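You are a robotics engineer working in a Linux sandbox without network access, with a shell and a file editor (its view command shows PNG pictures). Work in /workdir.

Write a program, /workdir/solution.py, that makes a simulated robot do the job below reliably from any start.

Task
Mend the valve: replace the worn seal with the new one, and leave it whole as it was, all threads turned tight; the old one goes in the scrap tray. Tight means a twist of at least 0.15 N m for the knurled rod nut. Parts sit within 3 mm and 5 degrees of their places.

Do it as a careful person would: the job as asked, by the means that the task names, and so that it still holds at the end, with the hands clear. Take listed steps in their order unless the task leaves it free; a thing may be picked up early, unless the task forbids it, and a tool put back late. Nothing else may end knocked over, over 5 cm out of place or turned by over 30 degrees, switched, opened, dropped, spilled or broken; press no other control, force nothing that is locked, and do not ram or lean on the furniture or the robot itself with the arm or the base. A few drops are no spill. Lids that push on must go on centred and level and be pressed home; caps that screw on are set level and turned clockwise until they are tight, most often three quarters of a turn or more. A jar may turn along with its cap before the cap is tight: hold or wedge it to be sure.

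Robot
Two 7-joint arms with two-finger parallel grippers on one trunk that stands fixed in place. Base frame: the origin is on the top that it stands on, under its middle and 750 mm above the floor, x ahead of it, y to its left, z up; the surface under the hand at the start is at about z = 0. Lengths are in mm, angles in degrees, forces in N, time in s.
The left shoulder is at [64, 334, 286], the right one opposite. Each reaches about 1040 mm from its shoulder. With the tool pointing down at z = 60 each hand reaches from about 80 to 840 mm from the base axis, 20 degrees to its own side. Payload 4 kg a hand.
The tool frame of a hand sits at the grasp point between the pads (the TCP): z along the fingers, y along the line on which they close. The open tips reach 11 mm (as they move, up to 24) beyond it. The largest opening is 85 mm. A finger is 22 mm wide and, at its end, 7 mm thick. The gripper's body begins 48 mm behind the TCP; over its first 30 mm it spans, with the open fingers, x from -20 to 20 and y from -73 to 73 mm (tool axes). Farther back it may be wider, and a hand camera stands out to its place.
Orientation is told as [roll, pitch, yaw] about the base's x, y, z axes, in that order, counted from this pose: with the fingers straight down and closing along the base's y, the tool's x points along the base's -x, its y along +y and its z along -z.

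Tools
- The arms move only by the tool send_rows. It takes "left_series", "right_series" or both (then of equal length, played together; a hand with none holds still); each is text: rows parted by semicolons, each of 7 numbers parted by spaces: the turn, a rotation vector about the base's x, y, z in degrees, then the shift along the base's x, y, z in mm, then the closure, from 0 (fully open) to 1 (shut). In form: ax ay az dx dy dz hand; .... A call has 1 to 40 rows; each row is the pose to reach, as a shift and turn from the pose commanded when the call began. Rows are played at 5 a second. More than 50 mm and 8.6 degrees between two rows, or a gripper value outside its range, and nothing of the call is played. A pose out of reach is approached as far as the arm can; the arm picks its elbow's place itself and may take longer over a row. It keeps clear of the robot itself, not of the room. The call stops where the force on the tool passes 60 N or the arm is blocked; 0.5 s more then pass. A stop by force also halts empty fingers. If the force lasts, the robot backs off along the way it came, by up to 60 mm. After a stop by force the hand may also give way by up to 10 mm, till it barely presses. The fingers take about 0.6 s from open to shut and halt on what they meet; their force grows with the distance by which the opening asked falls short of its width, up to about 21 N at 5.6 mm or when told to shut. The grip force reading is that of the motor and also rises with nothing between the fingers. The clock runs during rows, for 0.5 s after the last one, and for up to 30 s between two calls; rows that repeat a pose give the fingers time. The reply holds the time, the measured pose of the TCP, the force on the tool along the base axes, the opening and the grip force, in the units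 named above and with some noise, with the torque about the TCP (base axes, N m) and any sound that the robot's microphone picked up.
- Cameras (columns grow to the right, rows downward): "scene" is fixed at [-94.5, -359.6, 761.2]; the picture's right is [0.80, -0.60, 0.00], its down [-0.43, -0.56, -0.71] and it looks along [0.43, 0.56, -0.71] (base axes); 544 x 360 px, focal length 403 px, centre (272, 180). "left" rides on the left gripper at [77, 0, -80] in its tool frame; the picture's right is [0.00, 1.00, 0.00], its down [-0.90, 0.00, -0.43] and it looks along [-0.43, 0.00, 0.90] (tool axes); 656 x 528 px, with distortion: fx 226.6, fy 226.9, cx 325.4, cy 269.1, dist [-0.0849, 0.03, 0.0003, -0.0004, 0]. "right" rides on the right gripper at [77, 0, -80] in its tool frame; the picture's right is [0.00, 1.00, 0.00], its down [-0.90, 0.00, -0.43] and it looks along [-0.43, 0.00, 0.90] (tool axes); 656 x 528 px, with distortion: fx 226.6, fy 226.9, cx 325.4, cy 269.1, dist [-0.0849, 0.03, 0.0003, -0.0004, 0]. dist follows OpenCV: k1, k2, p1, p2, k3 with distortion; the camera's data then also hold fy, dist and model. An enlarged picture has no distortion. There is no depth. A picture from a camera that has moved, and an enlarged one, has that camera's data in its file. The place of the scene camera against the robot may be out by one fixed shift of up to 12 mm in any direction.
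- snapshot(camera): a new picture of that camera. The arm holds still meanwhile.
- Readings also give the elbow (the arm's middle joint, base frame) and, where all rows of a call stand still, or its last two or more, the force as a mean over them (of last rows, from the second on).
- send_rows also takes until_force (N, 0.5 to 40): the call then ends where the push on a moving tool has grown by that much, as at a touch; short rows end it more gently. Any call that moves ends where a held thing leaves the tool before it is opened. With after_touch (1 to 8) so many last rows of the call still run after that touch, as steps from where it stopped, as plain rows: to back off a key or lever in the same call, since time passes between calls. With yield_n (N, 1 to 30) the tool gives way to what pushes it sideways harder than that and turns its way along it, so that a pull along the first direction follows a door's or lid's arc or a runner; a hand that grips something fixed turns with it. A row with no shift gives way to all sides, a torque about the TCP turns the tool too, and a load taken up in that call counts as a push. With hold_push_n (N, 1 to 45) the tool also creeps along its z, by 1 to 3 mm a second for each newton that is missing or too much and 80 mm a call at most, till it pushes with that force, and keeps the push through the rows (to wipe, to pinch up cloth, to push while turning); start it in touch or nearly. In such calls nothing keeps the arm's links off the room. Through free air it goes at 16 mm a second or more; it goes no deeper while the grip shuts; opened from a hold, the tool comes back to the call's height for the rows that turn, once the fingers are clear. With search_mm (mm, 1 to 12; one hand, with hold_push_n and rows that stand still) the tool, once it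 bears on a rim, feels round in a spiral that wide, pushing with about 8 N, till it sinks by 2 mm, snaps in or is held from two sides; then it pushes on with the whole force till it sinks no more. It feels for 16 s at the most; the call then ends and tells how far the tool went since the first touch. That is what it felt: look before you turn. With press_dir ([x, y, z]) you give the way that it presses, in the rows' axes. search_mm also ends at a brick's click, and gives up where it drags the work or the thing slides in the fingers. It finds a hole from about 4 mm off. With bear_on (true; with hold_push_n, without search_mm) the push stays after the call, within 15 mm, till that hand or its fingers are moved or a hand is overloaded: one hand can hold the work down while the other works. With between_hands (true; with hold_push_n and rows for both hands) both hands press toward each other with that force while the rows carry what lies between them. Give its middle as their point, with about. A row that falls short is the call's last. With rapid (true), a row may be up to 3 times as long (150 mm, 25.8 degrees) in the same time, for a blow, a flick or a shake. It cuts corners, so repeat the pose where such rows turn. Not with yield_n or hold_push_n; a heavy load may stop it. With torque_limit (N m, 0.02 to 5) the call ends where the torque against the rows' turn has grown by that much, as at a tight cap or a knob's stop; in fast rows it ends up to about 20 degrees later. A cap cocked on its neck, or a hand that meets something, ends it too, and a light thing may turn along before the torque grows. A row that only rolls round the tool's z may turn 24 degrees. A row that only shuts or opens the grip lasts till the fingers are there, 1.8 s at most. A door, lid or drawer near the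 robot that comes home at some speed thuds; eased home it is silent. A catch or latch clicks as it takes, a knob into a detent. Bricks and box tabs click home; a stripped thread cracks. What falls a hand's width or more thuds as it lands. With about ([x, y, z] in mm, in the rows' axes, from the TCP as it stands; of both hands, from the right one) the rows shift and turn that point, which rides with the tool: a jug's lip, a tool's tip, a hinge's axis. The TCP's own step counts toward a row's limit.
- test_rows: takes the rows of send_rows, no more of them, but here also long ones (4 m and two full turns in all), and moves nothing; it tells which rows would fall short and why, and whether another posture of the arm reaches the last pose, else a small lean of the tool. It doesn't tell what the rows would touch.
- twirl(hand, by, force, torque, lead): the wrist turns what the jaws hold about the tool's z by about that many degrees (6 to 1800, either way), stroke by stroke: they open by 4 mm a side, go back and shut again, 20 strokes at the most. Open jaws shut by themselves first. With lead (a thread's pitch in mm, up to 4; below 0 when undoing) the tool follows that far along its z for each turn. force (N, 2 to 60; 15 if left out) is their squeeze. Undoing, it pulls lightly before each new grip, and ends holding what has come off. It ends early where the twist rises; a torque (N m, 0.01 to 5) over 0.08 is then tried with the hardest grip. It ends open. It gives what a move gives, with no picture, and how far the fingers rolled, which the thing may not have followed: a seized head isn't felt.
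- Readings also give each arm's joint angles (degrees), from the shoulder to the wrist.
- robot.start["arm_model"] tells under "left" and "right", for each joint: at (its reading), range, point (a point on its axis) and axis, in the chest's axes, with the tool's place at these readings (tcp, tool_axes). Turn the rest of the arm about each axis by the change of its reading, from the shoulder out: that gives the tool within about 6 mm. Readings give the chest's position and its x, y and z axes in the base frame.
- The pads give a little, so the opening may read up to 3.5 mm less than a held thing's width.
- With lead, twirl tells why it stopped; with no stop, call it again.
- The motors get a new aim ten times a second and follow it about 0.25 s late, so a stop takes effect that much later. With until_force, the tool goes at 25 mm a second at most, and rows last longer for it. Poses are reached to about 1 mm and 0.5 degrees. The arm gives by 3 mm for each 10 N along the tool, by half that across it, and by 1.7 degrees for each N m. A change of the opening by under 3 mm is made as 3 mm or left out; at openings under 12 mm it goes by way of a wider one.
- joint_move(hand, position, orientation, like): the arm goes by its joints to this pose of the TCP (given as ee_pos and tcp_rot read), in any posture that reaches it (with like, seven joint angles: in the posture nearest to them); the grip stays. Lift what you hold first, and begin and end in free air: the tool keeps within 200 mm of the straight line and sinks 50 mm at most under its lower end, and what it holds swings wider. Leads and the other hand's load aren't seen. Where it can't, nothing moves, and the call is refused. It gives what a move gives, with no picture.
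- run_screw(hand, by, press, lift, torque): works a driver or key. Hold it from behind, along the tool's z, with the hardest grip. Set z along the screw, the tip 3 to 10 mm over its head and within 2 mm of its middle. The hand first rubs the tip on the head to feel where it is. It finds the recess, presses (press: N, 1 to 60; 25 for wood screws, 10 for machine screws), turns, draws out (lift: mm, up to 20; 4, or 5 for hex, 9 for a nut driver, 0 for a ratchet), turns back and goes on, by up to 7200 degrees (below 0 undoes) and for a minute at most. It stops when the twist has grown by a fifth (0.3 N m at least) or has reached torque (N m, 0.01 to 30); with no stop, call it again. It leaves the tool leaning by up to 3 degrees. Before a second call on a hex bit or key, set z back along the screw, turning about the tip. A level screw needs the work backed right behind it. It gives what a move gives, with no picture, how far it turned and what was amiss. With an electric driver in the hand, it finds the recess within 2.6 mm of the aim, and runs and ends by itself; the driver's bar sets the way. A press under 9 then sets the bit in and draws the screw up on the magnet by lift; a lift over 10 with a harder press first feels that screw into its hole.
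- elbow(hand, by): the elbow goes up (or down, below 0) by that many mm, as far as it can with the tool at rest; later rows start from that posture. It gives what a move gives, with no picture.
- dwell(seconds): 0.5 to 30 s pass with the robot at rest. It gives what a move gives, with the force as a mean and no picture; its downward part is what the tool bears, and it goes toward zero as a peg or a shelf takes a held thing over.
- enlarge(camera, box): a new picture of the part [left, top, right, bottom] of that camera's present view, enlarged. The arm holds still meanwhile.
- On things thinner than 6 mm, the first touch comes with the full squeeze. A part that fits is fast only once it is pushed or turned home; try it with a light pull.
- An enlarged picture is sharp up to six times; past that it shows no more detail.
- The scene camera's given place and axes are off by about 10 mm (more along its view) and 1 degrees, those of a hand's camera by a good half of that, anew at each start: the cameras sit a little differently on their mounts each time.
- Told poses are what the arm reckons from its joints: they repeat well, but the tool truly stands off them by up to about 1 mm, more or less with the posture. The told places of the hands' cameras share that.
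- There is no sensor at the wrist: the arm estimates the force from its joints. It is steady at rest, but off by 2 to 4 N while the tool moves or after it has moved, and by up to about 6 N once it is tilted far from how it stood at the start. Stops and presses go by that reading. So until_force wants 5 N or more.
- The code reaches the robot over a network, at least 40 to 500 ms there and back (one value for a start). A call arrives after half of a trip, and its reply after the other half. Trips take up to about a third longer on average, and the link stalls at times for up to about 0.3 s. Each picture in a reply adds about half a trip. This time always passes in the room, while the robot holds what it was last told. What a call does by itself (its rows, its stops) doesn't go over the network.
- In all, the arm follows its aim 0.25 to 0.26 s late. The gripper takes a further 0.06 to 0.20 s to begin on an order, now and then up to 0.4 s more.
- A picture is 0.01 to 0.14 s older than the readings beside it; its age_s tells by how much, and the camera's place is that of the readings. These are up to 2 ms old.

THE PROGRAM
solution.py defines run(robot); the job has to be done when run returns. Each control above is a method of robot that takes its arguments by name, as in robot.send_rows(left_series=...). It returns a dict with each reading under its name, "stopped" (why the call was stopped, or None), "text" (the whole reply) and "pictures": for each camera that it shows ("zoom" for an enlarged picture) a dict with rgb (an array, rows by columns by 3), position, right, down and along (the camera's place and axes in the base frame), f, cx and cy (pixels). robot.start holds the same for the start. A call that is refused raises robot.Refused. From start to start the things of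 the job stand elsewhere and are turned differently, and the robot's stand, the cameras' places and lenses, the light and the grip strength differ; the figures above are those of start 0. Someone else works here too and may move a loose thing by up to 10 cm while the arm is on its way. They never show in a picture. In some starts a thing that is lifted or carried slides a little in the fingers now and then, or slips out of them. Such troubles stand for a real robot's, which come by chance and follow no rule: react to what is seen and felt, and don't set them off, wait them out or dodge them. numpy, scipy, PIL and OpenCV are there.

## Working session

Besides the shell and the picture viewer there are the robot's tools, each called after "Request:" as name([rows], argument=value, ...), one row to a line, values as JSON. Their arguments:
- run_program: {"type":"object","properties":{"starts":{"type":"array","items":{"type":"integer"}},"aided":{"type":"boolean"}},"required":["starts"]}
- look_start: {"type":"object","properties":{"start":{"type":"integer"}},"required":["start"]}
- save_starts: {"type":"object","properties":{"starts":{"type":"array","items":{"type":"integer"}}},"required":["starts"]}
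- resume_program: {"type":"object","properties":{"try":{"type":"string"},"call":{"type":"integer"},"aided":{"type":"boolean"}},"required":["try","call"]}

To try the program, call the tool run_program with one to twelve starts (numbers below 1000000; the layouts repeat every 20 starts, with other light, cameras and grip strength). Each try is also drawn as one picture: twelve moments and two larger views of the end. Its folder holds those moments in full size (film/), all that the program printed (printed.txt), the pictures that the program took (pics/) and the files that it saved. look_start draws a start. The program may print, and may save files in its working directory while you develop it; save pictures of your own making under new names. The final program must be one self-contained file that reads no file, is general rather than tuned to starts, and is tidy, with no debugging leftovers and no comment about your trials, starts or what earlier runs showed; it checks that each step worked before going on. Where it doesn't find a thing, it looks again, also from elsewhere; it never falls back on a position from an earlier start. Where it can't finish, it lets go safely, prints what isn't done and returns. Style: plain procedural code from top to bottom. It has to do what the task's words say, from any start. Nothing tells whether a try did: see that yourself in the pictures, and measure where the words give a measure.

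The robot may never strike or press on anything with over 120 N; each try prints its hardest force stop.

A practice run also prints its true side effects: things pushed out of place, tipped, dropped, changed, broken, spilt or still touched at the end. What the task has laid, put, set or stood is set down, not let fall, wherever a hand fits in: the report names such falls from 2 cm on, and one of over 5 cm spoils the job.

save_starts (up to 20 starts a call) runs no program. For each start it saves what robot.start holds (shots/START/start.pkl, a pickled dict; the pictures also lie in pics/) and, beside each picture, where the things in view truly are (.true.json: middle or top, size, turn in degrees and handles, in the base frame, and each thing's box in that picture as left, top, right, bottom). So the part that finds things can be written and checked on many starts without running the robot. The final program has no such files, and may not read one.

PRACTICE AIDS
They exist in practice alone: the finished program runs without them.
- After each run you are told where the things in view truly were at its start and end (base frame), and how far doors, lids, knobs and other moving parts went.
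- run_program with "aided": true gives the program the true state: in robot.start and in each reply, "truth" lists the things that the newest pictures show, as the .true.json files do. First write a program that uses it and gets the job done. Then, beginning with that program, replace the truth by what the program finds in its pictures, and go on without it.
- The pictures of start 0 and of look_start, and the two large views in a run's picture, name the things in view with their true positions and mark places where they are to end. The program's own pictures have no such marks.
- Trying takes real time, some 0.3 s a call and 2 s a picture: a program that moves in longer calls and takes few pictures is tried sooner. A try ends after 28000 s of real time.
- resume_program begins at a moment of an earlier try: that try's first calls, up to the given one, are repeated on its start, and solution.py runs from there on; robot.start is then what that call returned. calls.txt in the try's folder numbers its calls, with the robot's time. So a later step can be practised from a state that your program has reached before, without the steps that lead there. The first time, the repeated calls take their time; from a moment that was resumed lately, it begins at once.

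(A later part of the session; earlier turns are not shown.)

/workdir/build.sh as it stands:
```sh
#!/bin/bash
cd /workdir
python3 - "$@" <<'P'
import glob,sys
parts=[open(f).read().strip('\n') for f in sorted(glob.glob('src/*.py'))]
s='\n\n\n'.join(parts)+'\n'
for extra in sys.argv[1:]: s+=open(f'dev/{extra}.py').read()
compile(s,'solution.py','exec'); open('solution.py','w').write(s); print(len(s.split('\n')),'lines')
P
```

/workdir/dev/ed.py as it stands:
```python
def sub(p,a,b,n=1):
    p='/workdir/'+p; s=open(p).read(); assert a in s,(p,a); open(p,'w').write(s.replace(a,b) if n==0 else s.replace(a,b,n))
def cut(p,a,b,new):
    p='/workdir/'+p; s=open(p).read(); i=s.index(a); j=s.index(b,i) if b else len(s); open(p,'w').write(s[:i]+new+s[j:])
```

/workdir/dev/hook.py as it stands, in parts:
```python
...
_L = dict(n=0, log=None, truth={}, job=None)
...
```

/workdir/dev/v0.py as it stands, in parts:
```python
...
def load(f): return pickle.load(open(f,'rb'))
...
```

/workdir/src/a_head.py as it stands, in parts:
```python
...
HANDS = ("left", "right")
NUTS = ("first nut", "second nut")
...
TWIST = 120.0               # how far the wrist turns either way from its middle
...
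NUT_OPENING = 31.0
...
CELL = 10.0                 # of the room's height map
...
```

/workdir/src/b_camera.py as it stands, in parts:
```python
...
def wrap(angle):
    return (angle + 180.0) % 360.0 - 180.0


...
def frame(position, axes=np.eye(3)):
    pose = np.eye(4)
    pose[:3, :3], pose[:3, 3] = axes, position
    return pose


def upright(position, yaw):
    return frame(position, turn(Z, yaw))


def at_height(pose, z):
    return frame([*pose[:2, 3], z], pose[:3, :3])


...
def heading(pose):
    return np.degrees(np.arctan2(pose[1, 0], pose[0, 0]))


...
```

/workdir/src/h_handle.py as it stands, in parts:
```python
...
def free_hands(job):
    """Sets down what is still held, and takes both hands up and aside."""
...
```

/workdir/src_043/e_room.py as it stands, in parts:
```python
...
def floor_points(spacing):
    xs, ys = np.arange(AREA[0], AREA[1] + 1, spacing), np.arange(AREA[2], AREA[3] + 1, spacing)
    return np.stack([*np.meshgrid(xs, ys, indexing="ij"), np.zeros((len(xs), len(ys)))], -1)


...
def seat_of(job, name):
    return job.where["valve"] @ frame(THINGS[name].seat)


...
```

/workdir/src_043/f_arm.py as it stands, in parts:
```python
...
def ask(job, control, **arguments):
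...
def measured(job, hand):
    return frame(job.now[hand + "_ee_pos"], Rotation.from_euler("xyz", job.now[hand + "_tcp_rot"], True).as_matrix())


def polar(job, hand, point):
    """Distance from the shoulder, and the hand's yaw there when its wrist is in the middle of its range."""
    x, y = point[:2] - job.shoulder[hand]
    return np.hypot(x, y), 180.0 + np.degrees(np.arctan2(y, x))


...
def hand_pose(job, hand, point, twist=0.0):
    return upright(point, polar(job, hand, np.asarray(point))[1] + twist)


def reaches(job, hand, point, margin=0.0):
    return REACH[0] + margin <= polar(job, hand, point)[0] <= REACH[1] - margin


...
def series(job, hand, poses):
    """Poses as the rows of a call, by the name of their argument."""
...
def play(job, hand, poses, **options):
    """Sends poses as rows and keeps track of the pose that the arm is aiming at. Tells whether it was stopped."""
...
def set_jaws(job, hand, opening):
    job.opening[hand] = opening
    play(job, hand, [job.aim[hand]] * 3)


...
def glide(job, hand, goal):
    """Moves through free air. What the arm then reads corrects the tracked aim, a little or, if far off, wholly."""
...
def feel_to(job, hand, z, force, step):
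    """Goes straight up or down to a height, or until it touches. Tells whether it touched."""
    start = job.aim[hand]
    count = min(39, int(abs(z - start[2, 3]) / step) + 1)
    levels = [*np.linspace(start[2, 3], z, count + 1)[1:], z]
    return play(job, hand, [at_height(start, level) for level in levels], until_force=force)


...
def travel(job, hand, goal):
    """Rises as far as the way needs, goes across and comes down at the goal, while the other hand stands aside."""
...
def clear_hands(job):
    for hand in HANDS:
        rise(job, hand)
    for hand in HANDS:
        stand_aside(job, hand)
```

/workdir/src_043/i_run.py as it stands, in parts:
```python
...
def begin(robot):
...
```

```bash
cd /workdir; for r in 391 361 16 363; do echo == $r; awk '/>> cinch first/{c++} c==1||c==2' runs/047_start$r/log.txt | grep -E "^[0-9]+ send|cinch" | cut -c1-150 | head -19; done
```

```text
== 391
>> cinch first nut
107 send l t253 | 240.2 97.6 149.8 | 0.1 0.0 7.8 F 0.8 -2.9 1.5 Tz 0.0 w 30.8 0.2 q -3 -97 57 52
108 send l t260 | 240.1 98.0 149.8 | 0.1 -0.3 -112.1 F 0.8 -1.8 0.9 Tz 0.14 w 30.8 0.1 q 22 -35 13 -134
110 send l until_=8 t263 | 240.2 97.9 117.5 | 0.0 -0.3 -112.2 F 0.5 -1.9 0.8 Tz 0.11 w 30.8 0.0 q 25 -34 19 -140
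111 send l t265 | 240.3 97.7 117.7 | 0.0 -0.3 -112.2 F 0.5 -2.0 0.8 Tz 0.06 w 21.6 22.9 q 25 -34 19 -140
112 send l t267 | 245.0 97.6 116.2 | -2.9 -0.7 -168.0 F -14.8 24.2 4.6 Tz 0.15 w 22.3 23.0 q 16 -48 30 -96
113 send l t270 | 238.9 97.5 116.9 | -2.5 -1.5 129.0 F 19.1 23.8 0.6 Tz 0.34 w 22.0 23.0 q 8 -65 44 -51
114 send l t272 | 237.3 94.5 121.0 | -3.0 -0.9 64.5 F 37.5 -5.1 0.7 Tz 0.14 w 21.6 22.7 q 1 -82 58 -4
115 send l t274 | 239.3 97.7 120.8 | -0.1 0.2 8.2 F -2.6 1.5 8.7 Tz 0.11 w 22.0 22.7 q -1 -94 62 48
116 send l t277 | 239.3 97.8 120.8 | -0.1 0.2 8.2 F 0.6 0.1 1.9 Tz 0.07 w 31.7 0.0 q -1 -93 62 48
>> cinch first nut
117 send l t278 | 240.2 97.5 150.6 | -0.2 0.1 8.2 F 0.8 -1.2 0.9 Tz 0.03 w 31.7 0.2 q -3 -98 57 51
118 send l t285 | 240.5 97.6 150.1 | 0.0 -0.1 -112.3 F 2.8 -0.5 0.5 Tz 0.09 w 31.7 0.1 q 21 -36 14 -135
120 send l until_=8 t288 | 239.8 98.0 117.8 | 0.0 -0.1 -112.4 F 1.1 -0.8 1.6 Tz 0.17 w 31.7 0.1 q 24 -35 20 -141
121 send l t290 | 240.2 97.8 118.0 | 0.1 -0.1 -112.4 F 2.5 -1.1 1.5 Tz 0.1 w 21.6 22.9 q 24 -35 20 -141
122 send l t293 | 244.6 97.6 116.0 | -2.7 -0.9 -168.1 F -12.1 23.1 5.6 Tz 0.04 w 22.3 22.7 q 15 -49 30 -96
123 send l t295 | 238.4 98.0 116.3 | -2.6 -1.5 128.8 F 19.0 23.6 0.3 Tz 0.38 w 22.0 22.9 q 8 -66 45 -52
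124 send l t298 | 237.6 95.0 120.6 | -2.7 -0.7 64.1 F 36.4 -5.0 1.0 Tz 0.01 w 21.6 22.5 q 1 -83 58 -3
125 send l t300 | 239.5 97.5 120.6 | -0.1 0.2 8.1 F -1.0 -1.1 9.0 Tz 0.12 w 22.0 22.8 q -1 -94 62 48
== 361
>> cinch first nut
106 send r t211 | 239.6 45.6 149.8 | -0.1 0.0 124.4 F -1.8 -0.8 -1.1 Tz -0.11 w 31.3 0.0 q 51 -18 11 -130
107 send r t218 | 239.7 46.0 150.1 | 0.1 0.0 4.7 F -0.8 -1.2 -0.4 Tz 0.0 w 31.3 0.1 q 20 -79 54 69
109 send r until_=8 t221 | 240.5 45.9 117.6 | 0.1 0.0 4.6 F -1.0 -1.0 0.8 Tz -0.05 w 31.3 0.0 q 21 -76 58 67
110 send r t222 | 240.5 45.8 117.6 | 0.1 0.0 4.6 F -1.0 -0.9 1.0 Tz -0.04 w 21.7 19.3 q 21 -76 58 67
111 send r t224 | 239.3 48.2 115.2 | -2.5 -1.2 -50.7 F -22.1 -31.3 3.8 Tz 0.25 w 21.7 19.7 q 26 -64 48 21
112 send r t226 | 242.0 48.2 115.9 | -1.9 -0.6 -114.6 F -32.3 2.5 -0.2 Tz -0.05 w 21.7 19.9 q 30 -50 36 -32
113 send r t228 | 242.2 44.7 120.5 | -2.8 -0.6 -178.7 F -12.0 28.6 -6.3 Tz -0.08 w 22.0 19.6 q 39 -34 23 -83
114 send r t231 | 240.3 45.2 120.8 | -0.1 0.0 124.9 F -1.4 -4.7 7.5 Tz 0.15 w 21.7 19.7 q 52 -18 12 -131
115 send r t232 | 240.2 45.1 120.8 | -0.1 0.0 124.9 F -0.7 -1.2 -0.4 Tz 0.03 w 30.7 0.1 q 52 -18 12 -131
>> cinch first nut
116 send r t233 | 239.8 45.5 150.5 | -0.1 0.0 124.3 F -0.5 -0.7 -0.8 Tz 0.03 w 30.7 0.1 q 51 -18 11 -130
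117 send r t240 | 240.4 45.5 150.1 | 0.1 -0.1 4.5 F -0.6 -0.9 0.9 Tz -0.04 w 30.7 0.1 q 20 -79 54 69
119 send r until_=8 t243 | 239.8 45.4 117.2 | 0.0 0.0 4.5 F -0.8 -1.3 0.0 Tz 0.1 w 30.7 0.1 q 22 -76 58 67
120 send r t244 | 239.9 45.7 117.4 | 0.1 0.0 4.5 F -0.5 -0.7 0.6 Tz 0.18 w 22.0 20.4 q 22 -76 58 67
121 send r t246 | 239.3 48.4 114.9 | -2.6 -1.2 -51.1 F -20.5 -31.8 2.5 Tz 0.08 w 21.7 20.0 q 26 -64 48 20
122 send r t248 | 241.7 47.6 115.5 | -2.0 -0.8 -114.1 F -32.3 1.9 0.0 Tz 0.0 w 21.7 19.4 q 30 -50 35 -30
123 send r t251 | 242.0 44.7 120.4 | -2.6 -0.6 -178.6 F -11.7 28.6 -6.0 Tz -0.05 w 22.0 19.4 q 39 -33 22 -83
124 send r t253 | 240.3 45.1 120.6 | -0.2 0.1 124.8 F -1.9 -4.8 6.3 Tz 0.19 w 21.7 20.0 q 52 -17 12 -131
== 16
>> cinch first nut
113 send l t292 | 189.5 -55.0 150.4 | -0.1 0.1 -11.3 F 0.2 0.2 0.8 Tz -0.06 w 31.3 0.1 q 26 -86 59 64
114 send l t300 | 190.0 -54.2 149.7 | 0.0 -0.1 -131.2 F 2.0 1.3 0.4 Tz 0.0 w 31.3 0.0 q 51 -28 16 -136
116 send l until_=8 t303 | 190.0 -54.1 116.9 | 0.0 -0.1 -131.3 F 1.6 -1.7 0.2 Tz 0.03 w 31.3 0.1 q 53 -26 18 -137
117 send l t305 | 190.0 -54.2 117.2 | 0.0 -0.1 -131.2 F 1.1 -1.7 0.1 Tz 0.07 w 21.6 20.5 q 53 -26 18 -137
118 send l t307 | 193.4 -56.0 114.3 | -3.0 -0.9 173.1 F -7.4 29.0 2.4 Tz 0.02 w 22.1 20.8 q 44 -40 29 -92
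119 send l t310 | 190.2 -57.4 114.8 | -1.8 -1.1 110.0 F 26.1 19.2 -2.0 Tz -0.01 w 21.6 20.7 q 37 -56 44 -43
120 send l t312 | 187.5 -54.5 119.0 | -2.8 -0.6 45.7 F 28.7 -15.0 -5.6 Tz 0.14 w 21.6 21.0 q 30 -72 57 8
121 send l t315 | 189.4 -54.2 120.0 | 0.3 0.1 -11.0 F -1.2 3.5 5.4 Tz 0.07 w 22.1 21.4 q 27 -83 62 62
122 send l t317 | 189.4 -54.1 119.9 | 0.3 0.1 -11.1 F 0.1 0.1 -1.6 Tz -0.02 w 31.3 0.1 q 27 -83 62 62
>> cinch first nut
123 send l t319 | 189.3 -55.2 150.1 | 0.0 0.0 -11.1 F 0.1 0.7 0.3 Tz -0.11 w 31.3 0.0 q 26 -86 58 64
124 send l t326 | 190.0 -54.1 149.9 | 0.0 -0.2 -131.2 F 0.5 0.2 -0.8 Tz -0.03 w 31.3 0.2 q 52 -27 15 -135
126 send l until_=8 t329 | 189.8 -54.0 117.3 | 0.0 -0.2 -131.2 F -0.3 -1.3 0.5 Tz 0.07 w 31.3 0.0 q 53 -25 17 -137
127 send l t331 | 189.8 -54.1 117.6 | 0.0 -0.2 -131.2 F -0.7 -1.0 1.0 Tz 0.12 w 21.6 21.0 q 53 -25 17 -137
128 send l t334 | 193.4 -55.8 114.4 | -3.0 -0.9 172.9 F -5.6 30.2 3.5 Tz 0.03 w 22.1 20.8 q 44 -41 30 -92
129 send l t336 | 189.7 -57.2 115.2 | -1.9 -0.9 109.6 F 25.5 20.1 -3.9 Tz -0.04 w 21.6 20.8 q 37 -56 44 -43
130 send l t339 | 187.2 -55.0 119.5 | -2.6 -0.6 45.5 F 28.8 -14.6 -4.8 Tz 0.03 w 21.6 20.8 q 30 -72 57 9
131 send l t341 | 188.5 -53.9 120.0 | -0.2 0.2 -11.2 F -1.8 2.6 8.0 Tz 0.05 w 22.1 20.9 q 26 -83 62 62
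== 363
>> cinch first nut
109 send l t221 | 190.8 46.1 150.1 | 0.1 0.0 -5.4 F 0.6 -1.9 -0.8 Tz -0.24 w 30.8 0.1 q 12 -96 58 53
110 send l t228 | 190.3 45.8 150.5 | 0.1 -0.2 -125.3 F 1.9 -1.9 -1.2 Tz -0.05 w 30.8 0.1 q 35 -37 16 -137
112 send l until_=8 t230 | 189.9 46.1 116.9 | 0.0 -0.2 -125.4 F 0.1 -1.0 0.7 Tz 0.11 w 30.8 0.0 q 39 -33 20 -141
113 send l t232 | 190.0 46.0 117.0 | 0.0 -0.2 -125.4 F 0.4 -1.1 0.6 Tz 0.15 w 22.0 23.7 q 39 -33 20 -141
114 send l t234 | 194.5 44.3 114.9 | -2.8 -0.7 178.7 F -8.8 29.5 3.7 Tz -0.09 w 21.6 24.0 q 29 -49 32 -98
115 send l t236 | 188.5 45.7 115.3 | -2.4 -1.4 115.8 F 24.2 18.6 -0.9 Tz 0.04 w 22.0 23.9 q 22 -66 46 -53
116 send l t238 | 187.3 44.1 119.2 | -3.0 -1.0 51.4 F 34.5 -10.8 -2.5 Tz -0.04 w 22.0 23.3 q 16 -82 59 -3
117 send l t240 | 189.1 45.2 119.7 | -0.2 0.1 -5.2 F -2.1 -1.2 6.9 Tz 0.05 w 21.6 23.7 q 14 -93 63 49
118 send l t242 | 189.1 45.2 119.6 | -0.1 0.1 -5.3 F 0.5 -2.6 0.0 Tz -0.08 w 30.8 0.0 q 14 -92 63 49
>> cinch first nut
119 send l t243 | 189.3 45.6 149.8 | -0.2 0.1 -5.2 F 1.6 -2.4 -1.0 Tz -0.27 w 30.8 0.0 q 12 -96 58 52
120 send l t250 | 190.5 45.9 150.0 | 0.0 0.0 -125.3 F 1.5 -1.4 0.6 Tz -0.2 w 30.8 0.1 q 36 -36 15 -136
122 send l until_=8 t252 | 190.2 46.2 117.3 | -0.1 0.0 -125.4 F 0.4 -1.6 1.8 Tz 0.05 w 30.8 0.0 q 38 -34 20 -142
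123 send l t254 | 190.3 46.1 117.5 | 0.0 0.0 -125.3 F 0.5 -1.8 1.9 Tz 0.17 w 22.0 23.7 q 38 -34 20 -142
124 send l t256 | 194.5 44.2 114.9 | -2.7 -0.5 178.6 F -10.0 28.7 4.0 Tz 0.01 w 22.0 23.5 q 30 -48 32 -97
125 send l t258 | 188.7 45.3 115.1 | -2.3 -1.6 115.5 F 23.7 19.6 -1.2 Tz -0.03 w 22.0 23.6 q 22 -66 46 -52
126 send l t261 | 187.5 44.1 119.6 | -2.9 -0.7 50.9 F 34.8 -11.8 -5.2 Tz -0.08 w 22.0 23.9 q 16 -82 59 -3
127 send l t263 | 189.5 45.3 119.7 | -0.3 0.3 -5.2 F -2.6 -1.2 7.7 Tz 0.23 w 21.6 23.8 q 14 -92 63 50
```

```bash
cd /workdir && ls dev; for f in $(ls -t dev/x_*.py dev/e*.py 2>/dev/null | grep -v "x_drop\|x_tip\|x_cinch\|ed.py" | head -3); do echo "== $f"; cat $f | head -60; done; python3 - <<'E'
import pickle,glob
d=pickle.load(open(sorted(glob.glob('/workdir/runs/047_start391/p*.pkl'))[-1],'rb'))
print({k:v for k,v in d['pic'].items() if k!='rgb'}); print(d['truth'])
E
grep -n "take_off\|>> cinch\|mount" runs/047_start391/log.txt | head; sed -n 84,96p runs/047_start391/calls.txt | cut -c1-120
```

```text
carry.py
cinches.py
col.py
drops.sh
e1.py
e2.py
e3.py
e4.py
e5.py
e6.py
e7.py
ed.py
hist.py
hook.py
lev.py
lg.sh
lg2.sh
lib0.py
lint.py
mkpairs.py
mkset.py
mos.py
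pairs.pkl
pk.py
qs.py
seats.py
set.pkl
show.py
t1.py
t10.py
t11.py
t12.py
t13.py
t14.py
t15.py
t16.py
t17.py
t18.py
t2.py
t3.py
t4.py
t5.py
t6.py
t7.py
t8.py
t9.py
t9.sh
t9v.py
tips.sh
took.py
twist.py
v0.py
x_cinch.py
x_drop.py
x_tip.py
x_twist.py
== dev/x_twist.py


_cinch = cinch
def cinch(job, name):
    def yaw():
        seat = seat_of(job, name); close_up(job, job.main, seat[:3, 3], 30)
        T = [t for t in _L['T'] if 'nut' in t[0] and np.linalg.norm(np.array(t[1][:2]) - seat[:2, 3]) < 8]
        return T[0][2] if T else None
    a = yaw(); _cinch(job, name); print(name, 'cinch', a, '->', yaw())
def run(robot):
    job = begin(robot)
    attempt(job, get_ready, 'things'); hand = job.main
    for name in NUTS:
        seat = seat_of(job, name)
        set_jaws(job, hand, NUT_OPENING); reach_in(job, name, hand_pose(job, hand, seat[:3, 3], -TWIST))
        for k in range(2):
            grip_in_valve(job, name); stroke(job, name, 1, LEAD); g = job.now[hand + '_grip_force']; set_jaws(job, hand, NUT_OPENING); stroke(job, name, -1)
        glide(job, hand, at_height(job.aim[hand], LOOK)); attempt(job, put_on, name)
    print('grip', g, hand); free_hands(job)
== dev/e7.py
def stroke(robot,s,by,g,lead,n=20,pre=1,post=0,**kw):
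    S['grip'][s]=g
    return rows(robot,s,[[0]*6+[g]]*pre+[[0,0,by*min(k,n)/n,0,0,lead*by*min(k,n)/n/360,g] for k in range(1,n+1+post)],**kw)
def nutyaw(robot,s,P,tag):
    r=call(robot,'enlarge',True,camera=s,box=B)
    print('>>',tag,[(t['yaw'],t['centre'][2]) for t in things(r,'knurled rod nut') if np.hypot(*(t['centre'][:2]-P))<9])
def run(robot):
    begin(robot); s='left'
    N=[np.array(t['centre'][:2]) for t in things(robot.start,'knurled rod nut')]; V=(N[0]+N[1])/2
    for h in('left','right'): shift(robot,h,[0,0,400-pose(h)[0][2]],step=40)
    home(robot,'right',[400,-450,400]); home(robot,s,[*V,400])
    n=nat(s,V); P=N[0]; g=1-31/85; S['grip'][s]=g
    move(robot,s,[*P,140],n); move(robot,s,[*P,117],n,step=15); nutyaw(robot,s,P,'orig')
    stroke(robot,s,90,1,1,n=8); nutyaw(robot,s,P,'loosened90')
    stroke(robot,s,-80,1,1,n=8); nutyaw(robot,s,P,'back80')
    stroke(robot,s,-40,1,0,n=8); nutyaw(robot,s,P,'back120')
    stroke(robot,s,-60,1,0,n=5); nutyaw(robot,s,P,'back180 fast')
    for gg in (1,g):
        stroke(robot,s,n+60-S[s][1].as_euler('xyz',degrees=True)[2] if 0 else 0,g,0,n=1); move(robot,s,[*P,117],n+60)
        T=[];L=[]
        stroke(robot,s,-5,gg,0,n=1)
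        for i in range(10):
            S['grip'][s]=gg
            import io,contextlib
            with contextlib.redirect_stdout(io.StringIO()): stroke(robot,s,-8,gg,0,n=1,pre=0)
            T.append(S['last'][s+'_torque'][2]); L.append(round(wrap(S['last'][s+'_tcp_rot'][2]-S[s][1].as_euler('xyz',degrees=True)[2]),1))
        print('>> grip',round(gg,2),'T',T,np.mean(T).round(2),'lag',np.mean(L).round(2))
    nutyaw(robot,s,P,'after steps')
    for tq in (0.2,0.5):
        move(robot,s,[*P,117],n+60)
        r=call(robot,'twirl',hand=s,by=120,force=20,torque=tq,lead=1); print('>> twirl',tq,r['stopped'],r.get('fingers rolled'),S['last'][s+'_joint angles']); sync(s); nutyaw(robot,s,P,'twirl')
    P=N[1]; S['grip'][s]=g
    shift(robot,s,[0,0,25]); move(robot,s,[*P,140],n); move(robot,s,[*P,117],n,step=15)
    stroke(robot,s,90,1,1,n=8); nutyaw(robot,s,P,'second loosened90'); grip(robot,s,31)
    r=call(robot,'twirl',hand=s,by=240,force=15,torque=0.25,lead=1); print('>> twirl',r['stopped'],r.get('fingers rolled'),S['last'][s+'_joint angles']); sync(s); nutyaw(robot,s,P,'twirl')
    print('>> gripforce max', )
== dev/e6.py
def project(side,P):
    p,R=pose(side); T=R.as_matrix()@R0
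    q=T.T@(np.array(P,float)-p)-[77,0,-80]
    x,y,z=q[1],q@[-.902,0,-.4315],q@[-.4315,0,.902]
    r2=(x*x+y*y)/z/z; k=1-.0849*r2+.03*r2*r2
    return np.array([325.4+226.6*k*x/z,269.1+226.9*k*y/z]),z
def zoom(robot,s,tag,P,half):
    c,z=project(s,P); h=max(44,226.6*half/z)
    return snap(robot,s,tag,[int(c[0]-h*1.24),int(c[1]-h),int(c[0]+h*1.24),int(c[1]+h)])
def stroke(robot,s,by,g,lead,n=20,pre=1,post=0,**kw):
    S['grip'][s]=g
    return rows(robot,s,[[0]*6+[g]]*pre+[[0,0,by*min(k,n)/n,0,0,lead*by*min(k,n)/n/360,g] for k in range(1,n+1+post)],**kw)
def run(robot):
    begin(robot); s='left'
    x0=round(robot.start['left_ee_pos'][0]); off={508:0.,432:1.0,374:2.0,415:3.0}.get(x0)
    N=[np.array(t['centre'][:2]) for t in things(robot.start,'knurled rod nut')]; V=(N[0]+N[1])/2
    for h in('left','right'): shift(robot,h,[0,0,400-pose(h)[0][2]],step=40)
    home(robot,'right',[400,-450,400]); snap(robot,'right','survey')
    home(robot,s,[400,300,400]); snap(robot,s,'survey'); snap(robot,'scene','survey')
    for p in([500,0],[280,-180],[200,60]):
        move(robot,s,[*p,400],nat(s,p)); snap(robot,s,'survey')
    n=nat(s,V)
    for z,dy in((300,0),(150,0),(150,120),(150,60),(150,-60),(150,-120)):
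        move(robot,s,[*V,z],n+dy,hold=2); zoom(robot,s,'calib',[*V,100],45 if z<200 else 90)
    if off is None: return
    P=N[0]; g=1-31/85
    S['grip'][s]=g
    move(robot,s,[*P,140],n-120); move(robot,s,[*P,117],n-120,step=15)
    for i in range(12):
        stroke(robot,s,240,1,1)
        if i>=8:
            shift(robot,s,[0,0,3],hold=2)
            if S['last'][s+'_wrist_force'][2]>-4: break
            shift(robot,s,[0,0,-3])
        stroke(robot,s,-240,g,0,post=1)
    shift(robot,s,[0,0,15],step=5); tr(snap(robot,s,'nutup',B),'nut')
    print('MARK',off)
    move(robot,s,[P[0]+off,P[1],135],n+120)
    shift(robot,s,[0,0,-20],step=1.5,until_force=6); tr(snap(robot,s,'nut_on',B),'nut')
    if off>=2:
        rows(robot,s,[[0]*6+[1]]*5,hold_push_n=8,search_mm=4); tr(snap(robot,s,'nut_search',B),'nut')
    for i in range(12):
        if i: r=stroke(robot,s,-240,1,1,torque_limit=0.25)
        else: r=stroke(robot,s,-240,1,1,torque_limit=0.25,hold_push_n=6)
        if i<2 or r['stopped']: tr(snap(robot,s,'nut_turn',B),'nut')
        if r['stopped']: break
        stroke(robot,s,240,g,0,post=1)
    for i in range(6):
        r=rows(robot,s,[[0,0,-2*k,0,0,0,1] for k in (1,2,3,3,3)])
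        tr(snap(robot,s,'nut_tight',B),'nut')
    grip(robot,s,31)
    if off<1.5:
        move(robot,s,[*P,117],n+60)
        call(robot,'twirl',hand=s,by=90,force=20,torque=0.3,lead=1); tr(snap(robot,s,'nut_twirl',B),'nut')
{'position': array([275.5, 114.8, 229. ]), 'right': array([ 0.8848, -0.466 ,  0.0046]), 'down': array([-0.4217, -0.7966,  0.4331]), 'along': array([-0.1982, -0.3852, -0.9013]), 'f': 1334.1, 'cx': 282.1, 'cy': 120.7, 'age_s': 0.113}
[('new seal', [274.0, 212.0, 7.0], -11.0, 0), ('air barrel', [240.0, 72.0, 60.0], -90.0, 0), ('brass piston', [240.0, 72.0, 76.0], -90.0, 0), ('end cover', [240.0, 72.0, 82.0], -90.0, 0), ('knurled rod nut', [240.0, 98.0, 97.0], -101.0, 0), ('knurled rod nut', [240.0, 46.0, 97.0], -102.0, 0), ('valve leaflet', [486.0, 68.0, 133.0], -99.0, 0), ('scrap tray', [175.0, -152.0, 20.0], -129.0, 0)]
79:   mount -76.53 -0.43 85.70 valve 239.98 71.93 0.00 y89.9 t0.0
111:   mount -84.86 -5.10 87.35 valve 240.26 71.80 0.00 y90.2 t0.0
154:>> cinch first nut
167:>> cinch first nut
207:>> cinch second nut
220:>> cinch second nut
84 193.9 s send_rows
85 194.3 s enlarge
86 197.1 s send_rows
87 198.4 s send_rows
88 203.1 s joint_move
89 207.2 s send_rows
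90 209.9 s send_rows
91 210.2 s enlarge
92 212.9 s send_rows
93 214.6 s send_rows
94 219.8 s send_rows
95 220.2 s enlarge
96 222.0 s send_rows
```

```bash
cd /workdir && cat > dev/x_base.py <<'E'


# ======== experiment helpers (aided): valve from truth, no survey
def x_begin(robot):
    job = begin(robot)
    N = [np.array(t['centre'], float) for t in robot.start['truth'] if 'nut' in t['name']]
    job.where = {'valve': upright([*(N[0] + N[1])[:2] / 2, 0], np.degrees(np.arctan2(*(N[0] - N[1])[1::-1])))}
    job.room = np.zeros(floor_points(CELL).shape[:2])
    v = job.where['valve'][:3, 3]
    job.main = max(HANDS, key=lambda hand: (reaches(job, hand, v, 30), polar(job, hand, v)[0]))
    clear_hands(job)
    return job
def x_in(job, name, twist=TWIST, z=117, opening=NUT_OPENING):
    pose = hand_pose(job, job.main, seat_of(job, name)[:3, 3], twist)
    set_jaws(job, job.main, opening)
    travel(job, job.main, at_height(pose, 150)); glide(job, job.main, at_height(pose, z + 8)); glide(job, job.main, at_height(pose, z))
def x_yaw(job, name):
    seat = seat_of(job, name)
    r = ask(job, 'enlarge', camera=job.main, box=[260, 250, 390, 354])
    T = [t for t in _L['T'] if 'nut' in t[0] and np.linalg.norm(np.array(t[1][:2]) - seat[:2, 3]) < 8]
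    p = r['pictures']['zoom']
    return (T[0][2] if T else None), np.degrees(np.arctan2(p['right'][1], p['right'][0]))
def x_turn(job, name, by, n, **k):
    start, centre = job.aim[job.main], seat_of(job, name)[:3, 3]
    play(job, job.main, [upright(centre, by * s) @ frame(-centre) @ start for s in [*np.linspace(0, 1, n + 1)[1:], 1]], **k)
E
cat > dev/x_torque.py <<'E'


def _run(robot):
    job = x_begin(robot); hand = job.main; name = 'first nut'
    x_in(job, name, 60)
    zero = []
    def probe(tag, n=2, t=6):
        T = [ask(job, 'dwell', seconds=t)[hand + '_torque'][2] for _ in range(n)]
        yaw, cam = x_yaw(job, name)
        lag = wrap(cam - heading(job.aim[hand]))
        zero.append(lag)
        print(tag, 'nut', yaw, 'lag %.3f' % wrap(lag - zero[0]), 'T', T, 'g', job.now[hand + '_grip_force'])
    probe('open', 4); print(job.now['text'][-700:] if job.main == 'right' else '')
    probe('open', 1)
    set_jaws(job, hand, 0); probe('grip')
    for k in range(6):
        x_turn(job, name, -3, 1); probe('cw%d' % (3 * k + 3))
    x_turn(job, name, -90, 9); probe('slip'); probe('slip')
    set_jaws(job, hand, NUT_OPENING); probe('opened')
    set_jaws(job, hand, 0)
    x_turn(job, name, 40, 5); probe('ccw40')
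    for k in range(4):
        x_turn(job, name, -10, 2); probe('cw%d' % (10 * k + 10))
    x_turn(job, name, -40, 4); probe('slip')
    set_jaws(job, hand, NUT_OPENING); probe('opened')
    glide(job, hand, at_height(job.aim[hand], 150))
    # fingertips pressed on the nut's top
    name = 'second nut'
    x_in(job, name, 60, 135, 6)
    feel_to(job, hand, 122, 6, 1)
    for push in (20, 32, 45):
        play(job, hand, [job.aim[hand]] * 6, hold_push_n=push, bear_on=True)
        x_turn(job, name, -40, 8, hold_push_n=push, bear_on=True)
        print('top push', push, job.now[hand + '_wrist_force'], job.now[hand + '_ee_pos'], job.now[hand + '_gripper_width'], x_yaw(job, name)[0])
    glide(job, hand, at_height(job.aim[hand], 150))
    free_hands(job)
E
./build.sh hook x_base x_torque
```

```text
1648 lines
```

Request:
run_program(starts=[391,361,109], aided=true)

```text
start 391: the program ran to its end; ended at 386 s after 107 calls; force stops 0; side effects: none; picture: runs/048_start391/film.png
truly, at the start (base frame, mm): new seal middle [274.0, 212.0, 7.0], turned -11.0 degrees; air barrel middle [240.0, 72.0, 60.0], turned -90.0 degrees; brass piston middle [240.0, 72.0, 76.0], turned -90.0 degrees; end cover middle [240.0, 72.0, 82.0], turned -90.0 degrees; knurled rod nut middle [240.0, 98.0, 97.0], turned -90.0 degrees; knurled rod nut middle [240.0, 46.0, 97.0], turned -90.0 degrees; scrap tray top [175.0, -152.0, 4.0], turned -129.0 degrees; valve leaflet middle [486.0, 68.0, 133.0], turned -99.0 degrees; supply carton middle [665.0, -408.0, 55.0], turned -87.0 degrees; parts box middle [690.0, 542.0, 23.0], turned -97.0 degrees
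truly, at the end (base frame, mm): new seal middle [274.0, 212.0, 7.0], turned -11.0 degrees; air barrel middle [240.0, 72.0, 60.0], turned -90.0 degrees; brass piston middle [240.0, 72.0, 76.0], turned -90.0 degrees; end cover middle [240.0, 72.0, 82.0], turned -90.0 degrees; knurled rod nut middle [240.0, 98.0, 97.0], turned -97.0 degrees; knurled rod nut middle [240.0, 46.0, 97.0], turned -114.0 degrees; scrap tray top [175.0, -152.0, 4.0], turned -129.0 degrees
open nut -90.0 lag 0.000 T [0.12, 0.13, 0.13, 0.12] g 0.2
4.96 times; it has an f, cx and cy of its own
open nut -90.0 lag 0.000 T [0.14] g 0.1
grip nut -90.0 lag -0.057 T [0.03, 0.05] g 22.5
cw3 nut -89.0 lag 0.385 T [0.12, 0.12] g 22.9
cw6 nut -90.0 lag 0.370 T [0.13, 0.19] g 22.6
cw9 nut -91.0 lag 0.241 T [0.06, 0.08] g 22.7
cw12 nut -93.0 lag 0.294 T [0.09, 0.15] g 22.5
cw15 nut -93.0 lag 0.359 T [-0.16, -0.21] g 22.6
cw18 nut -93.0 lag 0.346 T [0.18, 0.11] g 22.9
slip nut -99.0 lag 0.406 T [0.0, 0.05] g 22.6
slip nut -99.0 lag 0.412 T [-0.04, -0.02] g 22.6
opened nut -99.0 lag 0.406 T [0.0, -0.02] g 0.1
ccw40 nut -66.0 lag 0.121 T [0.08, 0.08] g 22.9
cw10 nut -76.0 lag 0.387 T [-0.01, -0.02] g 22.6
cw20 nut -85.0 lag 0.114 T [0.0, 0.06] g 22.6
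cw30 nut -90.0 lag 0.433 T [0.0, -0.03] g 22.6
cw40 nut -94.0 lag 0.218 T [0.05, -0.03] g 22.8
slip nut -97.0 lag 0.273 T [0.09, 0.07] g 22.7
opened nut -97.0 lag 0.280 T [0.27, 0.26] g 0.1
top push 20 [-0.8, -5.7, 18.7] [241.3, 45.9, 128.1] 5.2 -103.0
top push 32 [0.3, -4.1, 30.0] [241.9, 47.4, 128.3] 5.6 -108.0
top push 45 [4.1, -12.5, 47.6] [246.5, 43.7, 128.3] 1.6 -114.0
END calls 107 t 386.2 main right

start 361: the program ran to its end; ended at 340 s after 102 calls; force stops 0; side effects: gv nut2 is still touched; picture: runs/048_start361/film.png
truly, at the start (base frame, mm): new seal middle [148.0, 147.0, 7.0], turned -136.0 degrees; air barrel middle [240.0, 72.0, 60.0], turned -90.0 degrees; brass piston middle [240.0, 72.0, 76.0], turned -90.0 degrees; end cover middle [240.0, 72.0, 82.0], turned -90.0 degrees; knurled rod nut middle [240.0, 98.0, 97.0], turned -90.0 degrees; knurled rod nut middle [240.0, 46.0, 97.0], turned -90.0 degrees; scrap tray top [240.0, -118.0, 4.0], turned -69.0 degrees; valve leaflet middle [443.0, -46.0, 133.0], turned -91.0 degrees; scrap tray middle [240.0, -118.0, 20.0], turned -69.0 degrees
truly, at the end (base frame, mm): new seal middle [148.0, 147.0, 7.0], turned -136.0 degrees; air barrel middle [240.0, 72.0, 60.0], turned -90.0 degrees; brass piston middle [240.0, 72.0, 76.0], turned -90.0 degrees; end cover middle [240.0, 72.0, 82.0], turned -90.0 degrees; knurled rod nut middle [240.0, 98.0, 97.0], turned -97.0 degrees; knurled rod nut middle [240.0, 46.0, 97.0], turned -115.0 degrees; scrap tray top [240.0, -118.0, 4.0], turned -69.0 degrees; scrap tray middle [240.0, -118.0, 20.0], turned -69.0 degrees; valve leaflet middle [443.0, -46.0, 133.0], turned -91.0 degrees
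open nut -90.0 lag 0.000 T [0.17, 0.17, 0.17, 0.17] g 0.1
4.96 times; it has an f, cx and cy of its own
open nut -90.0 lag 0.003 T [0.17] g 0.1
grip nut -90.0 lag -0.049 T [0.13, 0.18] g 19.4
cw3 nut -90.0 lag 0.146 T [0.08, 0.09] g 19.5
cw6 nut -90.0 lag 0.102 T [0.15, 0.09] g 20.2
cw9 nut -91.0 lag 0.135 T [0.16, 0.19] g 20.3
cw12 nut -93.0 lag 0.134 T [0.23, 0.23] g 19.8
cw15 nut -93.0 lag 0.186 T [0.29, 0.14] g 20.3
cw18 nut -93.0 lag 0.025 T [-0.02, 0.15] g 20.0
slip nut -98.0 lag 0.288 T [0.07, 0.09] g 20.2
slip nut -98.0 lag 0.283 T [0.13, 0.11] g 19.7
opened nut -98.0 lag 0.281 T [0.09, 0.1] g 0.2
ccw40 nut -65.0 lag -0.010 T [-0.13, -0.14] g 20.3
cw10 nut -75.0 lag 0.318 T [-0.07, -0.07] g 19.7
cw20 nut -85.0 lag 0.142 T [-0.04, -0.03] g 19.7
cw30 nut -91.0 lag 0.233 T [-0.11, -0.09] g 19.9
cw40 nut -94.0 lag 0.064 T [-0.01, 0.01] g 20.2
slip nut -97.0 lag 0.245 T [0.14, 0.12] g 20.0
opened nut -97.0 lag 0.256 T [0.13, 0.12] g 0.1
top push 20 [-3.6, -5.5, 17.2] [240.7, 45.8, 128.0] 5.6 -102.0
top push 32 [-0.4, -5.6, 33.5] [241.7, 47.2, 128.1] 6.5 -109.0
top push 45 [2.4, -8.1, 46.5] [245.8, 46.1, 128.1] 7.1 -115.0
[call 102] EXC Mishap('the right hand stopped: stopped in row 2 (right hand): the held thing left the tool; the commanded pose is now the measured one')
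END calls 102 t 339.9 main right

start 109: the program ran to its end; ended at 354 s after 108 calls; force stops 0; side effects: none; picture: runs/048_start109/film.png
truly, at the start (base frame, mm): new seal middle [127.0, 179.0, 7.0], turned 139.0 degrees; air barrel middle [190.0, 72.0, 60.0], turned -90.0 degrees; brass piston middle [190.0, 72.0, 76.0], turned -90.0 degrees; end cover middle [190.0, 72.0, 82.0], turned -90.0 degrees; knurled rod nut middle [190.0, 98.0, 97.0], turned -90.0 degrees; knurled rod nut middle [190.0, 46.0, 97.0], turned -90.0 degrees; scrap tray top [261.0, -170.0, 4.0], turned -72.0 degrees; valve leaflet middle [505.0, -33.0, 133.0], turned -98.0 degrees; parts box middle [640.0, 542.0, 23.0], turned -97.0 degrees; scrap tray middle [261.0, -170.0, 20.0], turned -72.0 degrees
truly, at the end (base frame, mm): new seal middle [127.0, 179.0, 7.0], turned 139.0 degrees; air barrel middle [190.0, 72.0, 60.0], turned -90.0 degrees; brass piston middle [190.0, 72.0, 76.0], turned -90.0 degrees; end cover middle [190.0, 72.0, 82.0], turned -90.0 degrees; knurled rod nut middle [190.0, 98.0, 97.0], turned -108.0 degrees; knurled rod nut middle [190.0, 46.0, 97.0], turned -113.0 degrees; scrap tray top [261.0, -170.0, 4.0], turned -72.0 degrees; supply carton middle [615.0, -408.0, 55.0], turned -87.0 degrees
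open nut -90.0 lag 0.000 T [0.02, 0.05, 0.05, 0.04] g 0.1
4.96 times; it has an f, cx and cy of its own
open nut -90.0 lag 0.000 T [0.05] g 0.0
grip nut -89.0 lag -0.008 T [0.0, 0.09] g 43.6
cw3 nut -91.0 lag 0.077 T [0.16, 0.1] g 42.7
cw6 nut -90.0 lag 0.121 T [-0.04, 0.09] g 42.6
cw9 nut -90.0 lag 0.103 T [-0.01, 0.13] g 42.7
cw12 nut -92.0 lag 0.062 T [0.05, 0.14] g 42.5
cw15 nut -94.0 lag 0.057 T [-0.02, 0.03] g 42.2
cw18 nut -96.0 lag 0.261 T [-0.02, 0.09] g 43.4
slip nut -109.0 lag 0.102 T [-0.05, -0.04] g 42.9
slip nut -109.0 lag 0.102 T [-0.19, 0.11] g 42.4
opened nut -109.0 lag 0.110 T [0.02, 0.02] g 0.0
ccw40 nut -104.0 lag -0.029 T [-0.18, 0.15] g 42.8
cw10 nut -104.0 lag 0.172 T [-0.15, -0.03] g 42.9
cw20 nut -104.0 lag 0.075 T [-0.05, 0.07] g 42.5
cw30 nut -107.0 lag 0.400 T [0.12, -0.04] g 43.3
cw40 nut -107.0 lag 0.084 T [0.0, -0.04] g 43.0
slip nut -108.0 lag 0.287 T [-0.01, -0.06] g 42.4
opened nut -108.0 lag 0.292 T [-0.12, -0.11] g 0.0
top push 20 [-0.1, -0.9, 20.5] [190.9, 46.7, 127.9] 4.4 -104.0
top push 32 [-0.7, -2.8, 32.2] [192.4, 48.1, 128.2] 5.1 -109.0
top push 45 [6.1, -6.3, 44.9] [197.5, 46.4, 128.2] 6.1 -113.0
END calls 108 t 354.1 main right
```

```bash
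cd /workdir && cat > dev/x_top.py <<'E'


def _run(robot):
    job = x_begin(robot); hand = job.main
    for name, opening in zip(NUTS, (0, 6)):
        x_in(job, name, 60); set_jaws(job, hand, 0); x_turn(job, name, -120, 10)
        print(name, 'g', job.now[hand + '_grip_force'], 'plain', x_yaw(job, name)[0], end=' | ')
        set_jaws(job, hand, NUT_OPENING); glide(job, hand, at_height(job.aim[hand], 140))
        for push, twist in ((35, 30), (35, -30), (42, 30)):
            x_in(job, name, twist, 136, opening)
            touched = feel_to(job, hand, 122, 6, 1.5)
            start, z = job.aim[hand], measured(job, hand)[2, 3]
            poses = [start @ upright([0, 0, 0], a) for a in np.interp(range(16), (3, 12), (0, -54))]
            r = ask(job, 'send_rows', **series(job, hand, poses), hold_push_n=push); job.aim[hand] = measured(job, hand)
            if push == 42 and opening == 0 and hand == 'left': print(r['text'][-600:])
            print('push', push, 'z %.1f' % z, r[hand + '_wrist_force'], 'drift', (job.aim[hand] - start)[:3, 3].round(1), 'w', r[hand + '_gripper_width'], r['stopped'] or '', 'nut', x_yaw(job, name)[0], end=' | ')
            try: glide(job, hand, at_height(job.aim[hand], 144))
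            except Mishap as m: print('LIFT', str(m)[:70], end=' '); glide(job, hand, at_height(job.aim[hand], 144))
        print('end', x_yaw(job, name)[0])
    glide(job, hand, at_height(job.aim[hand], 150))
    free_hands(job)
E
./build.sh hook x_base x_top
```

```text
1633 lines
```

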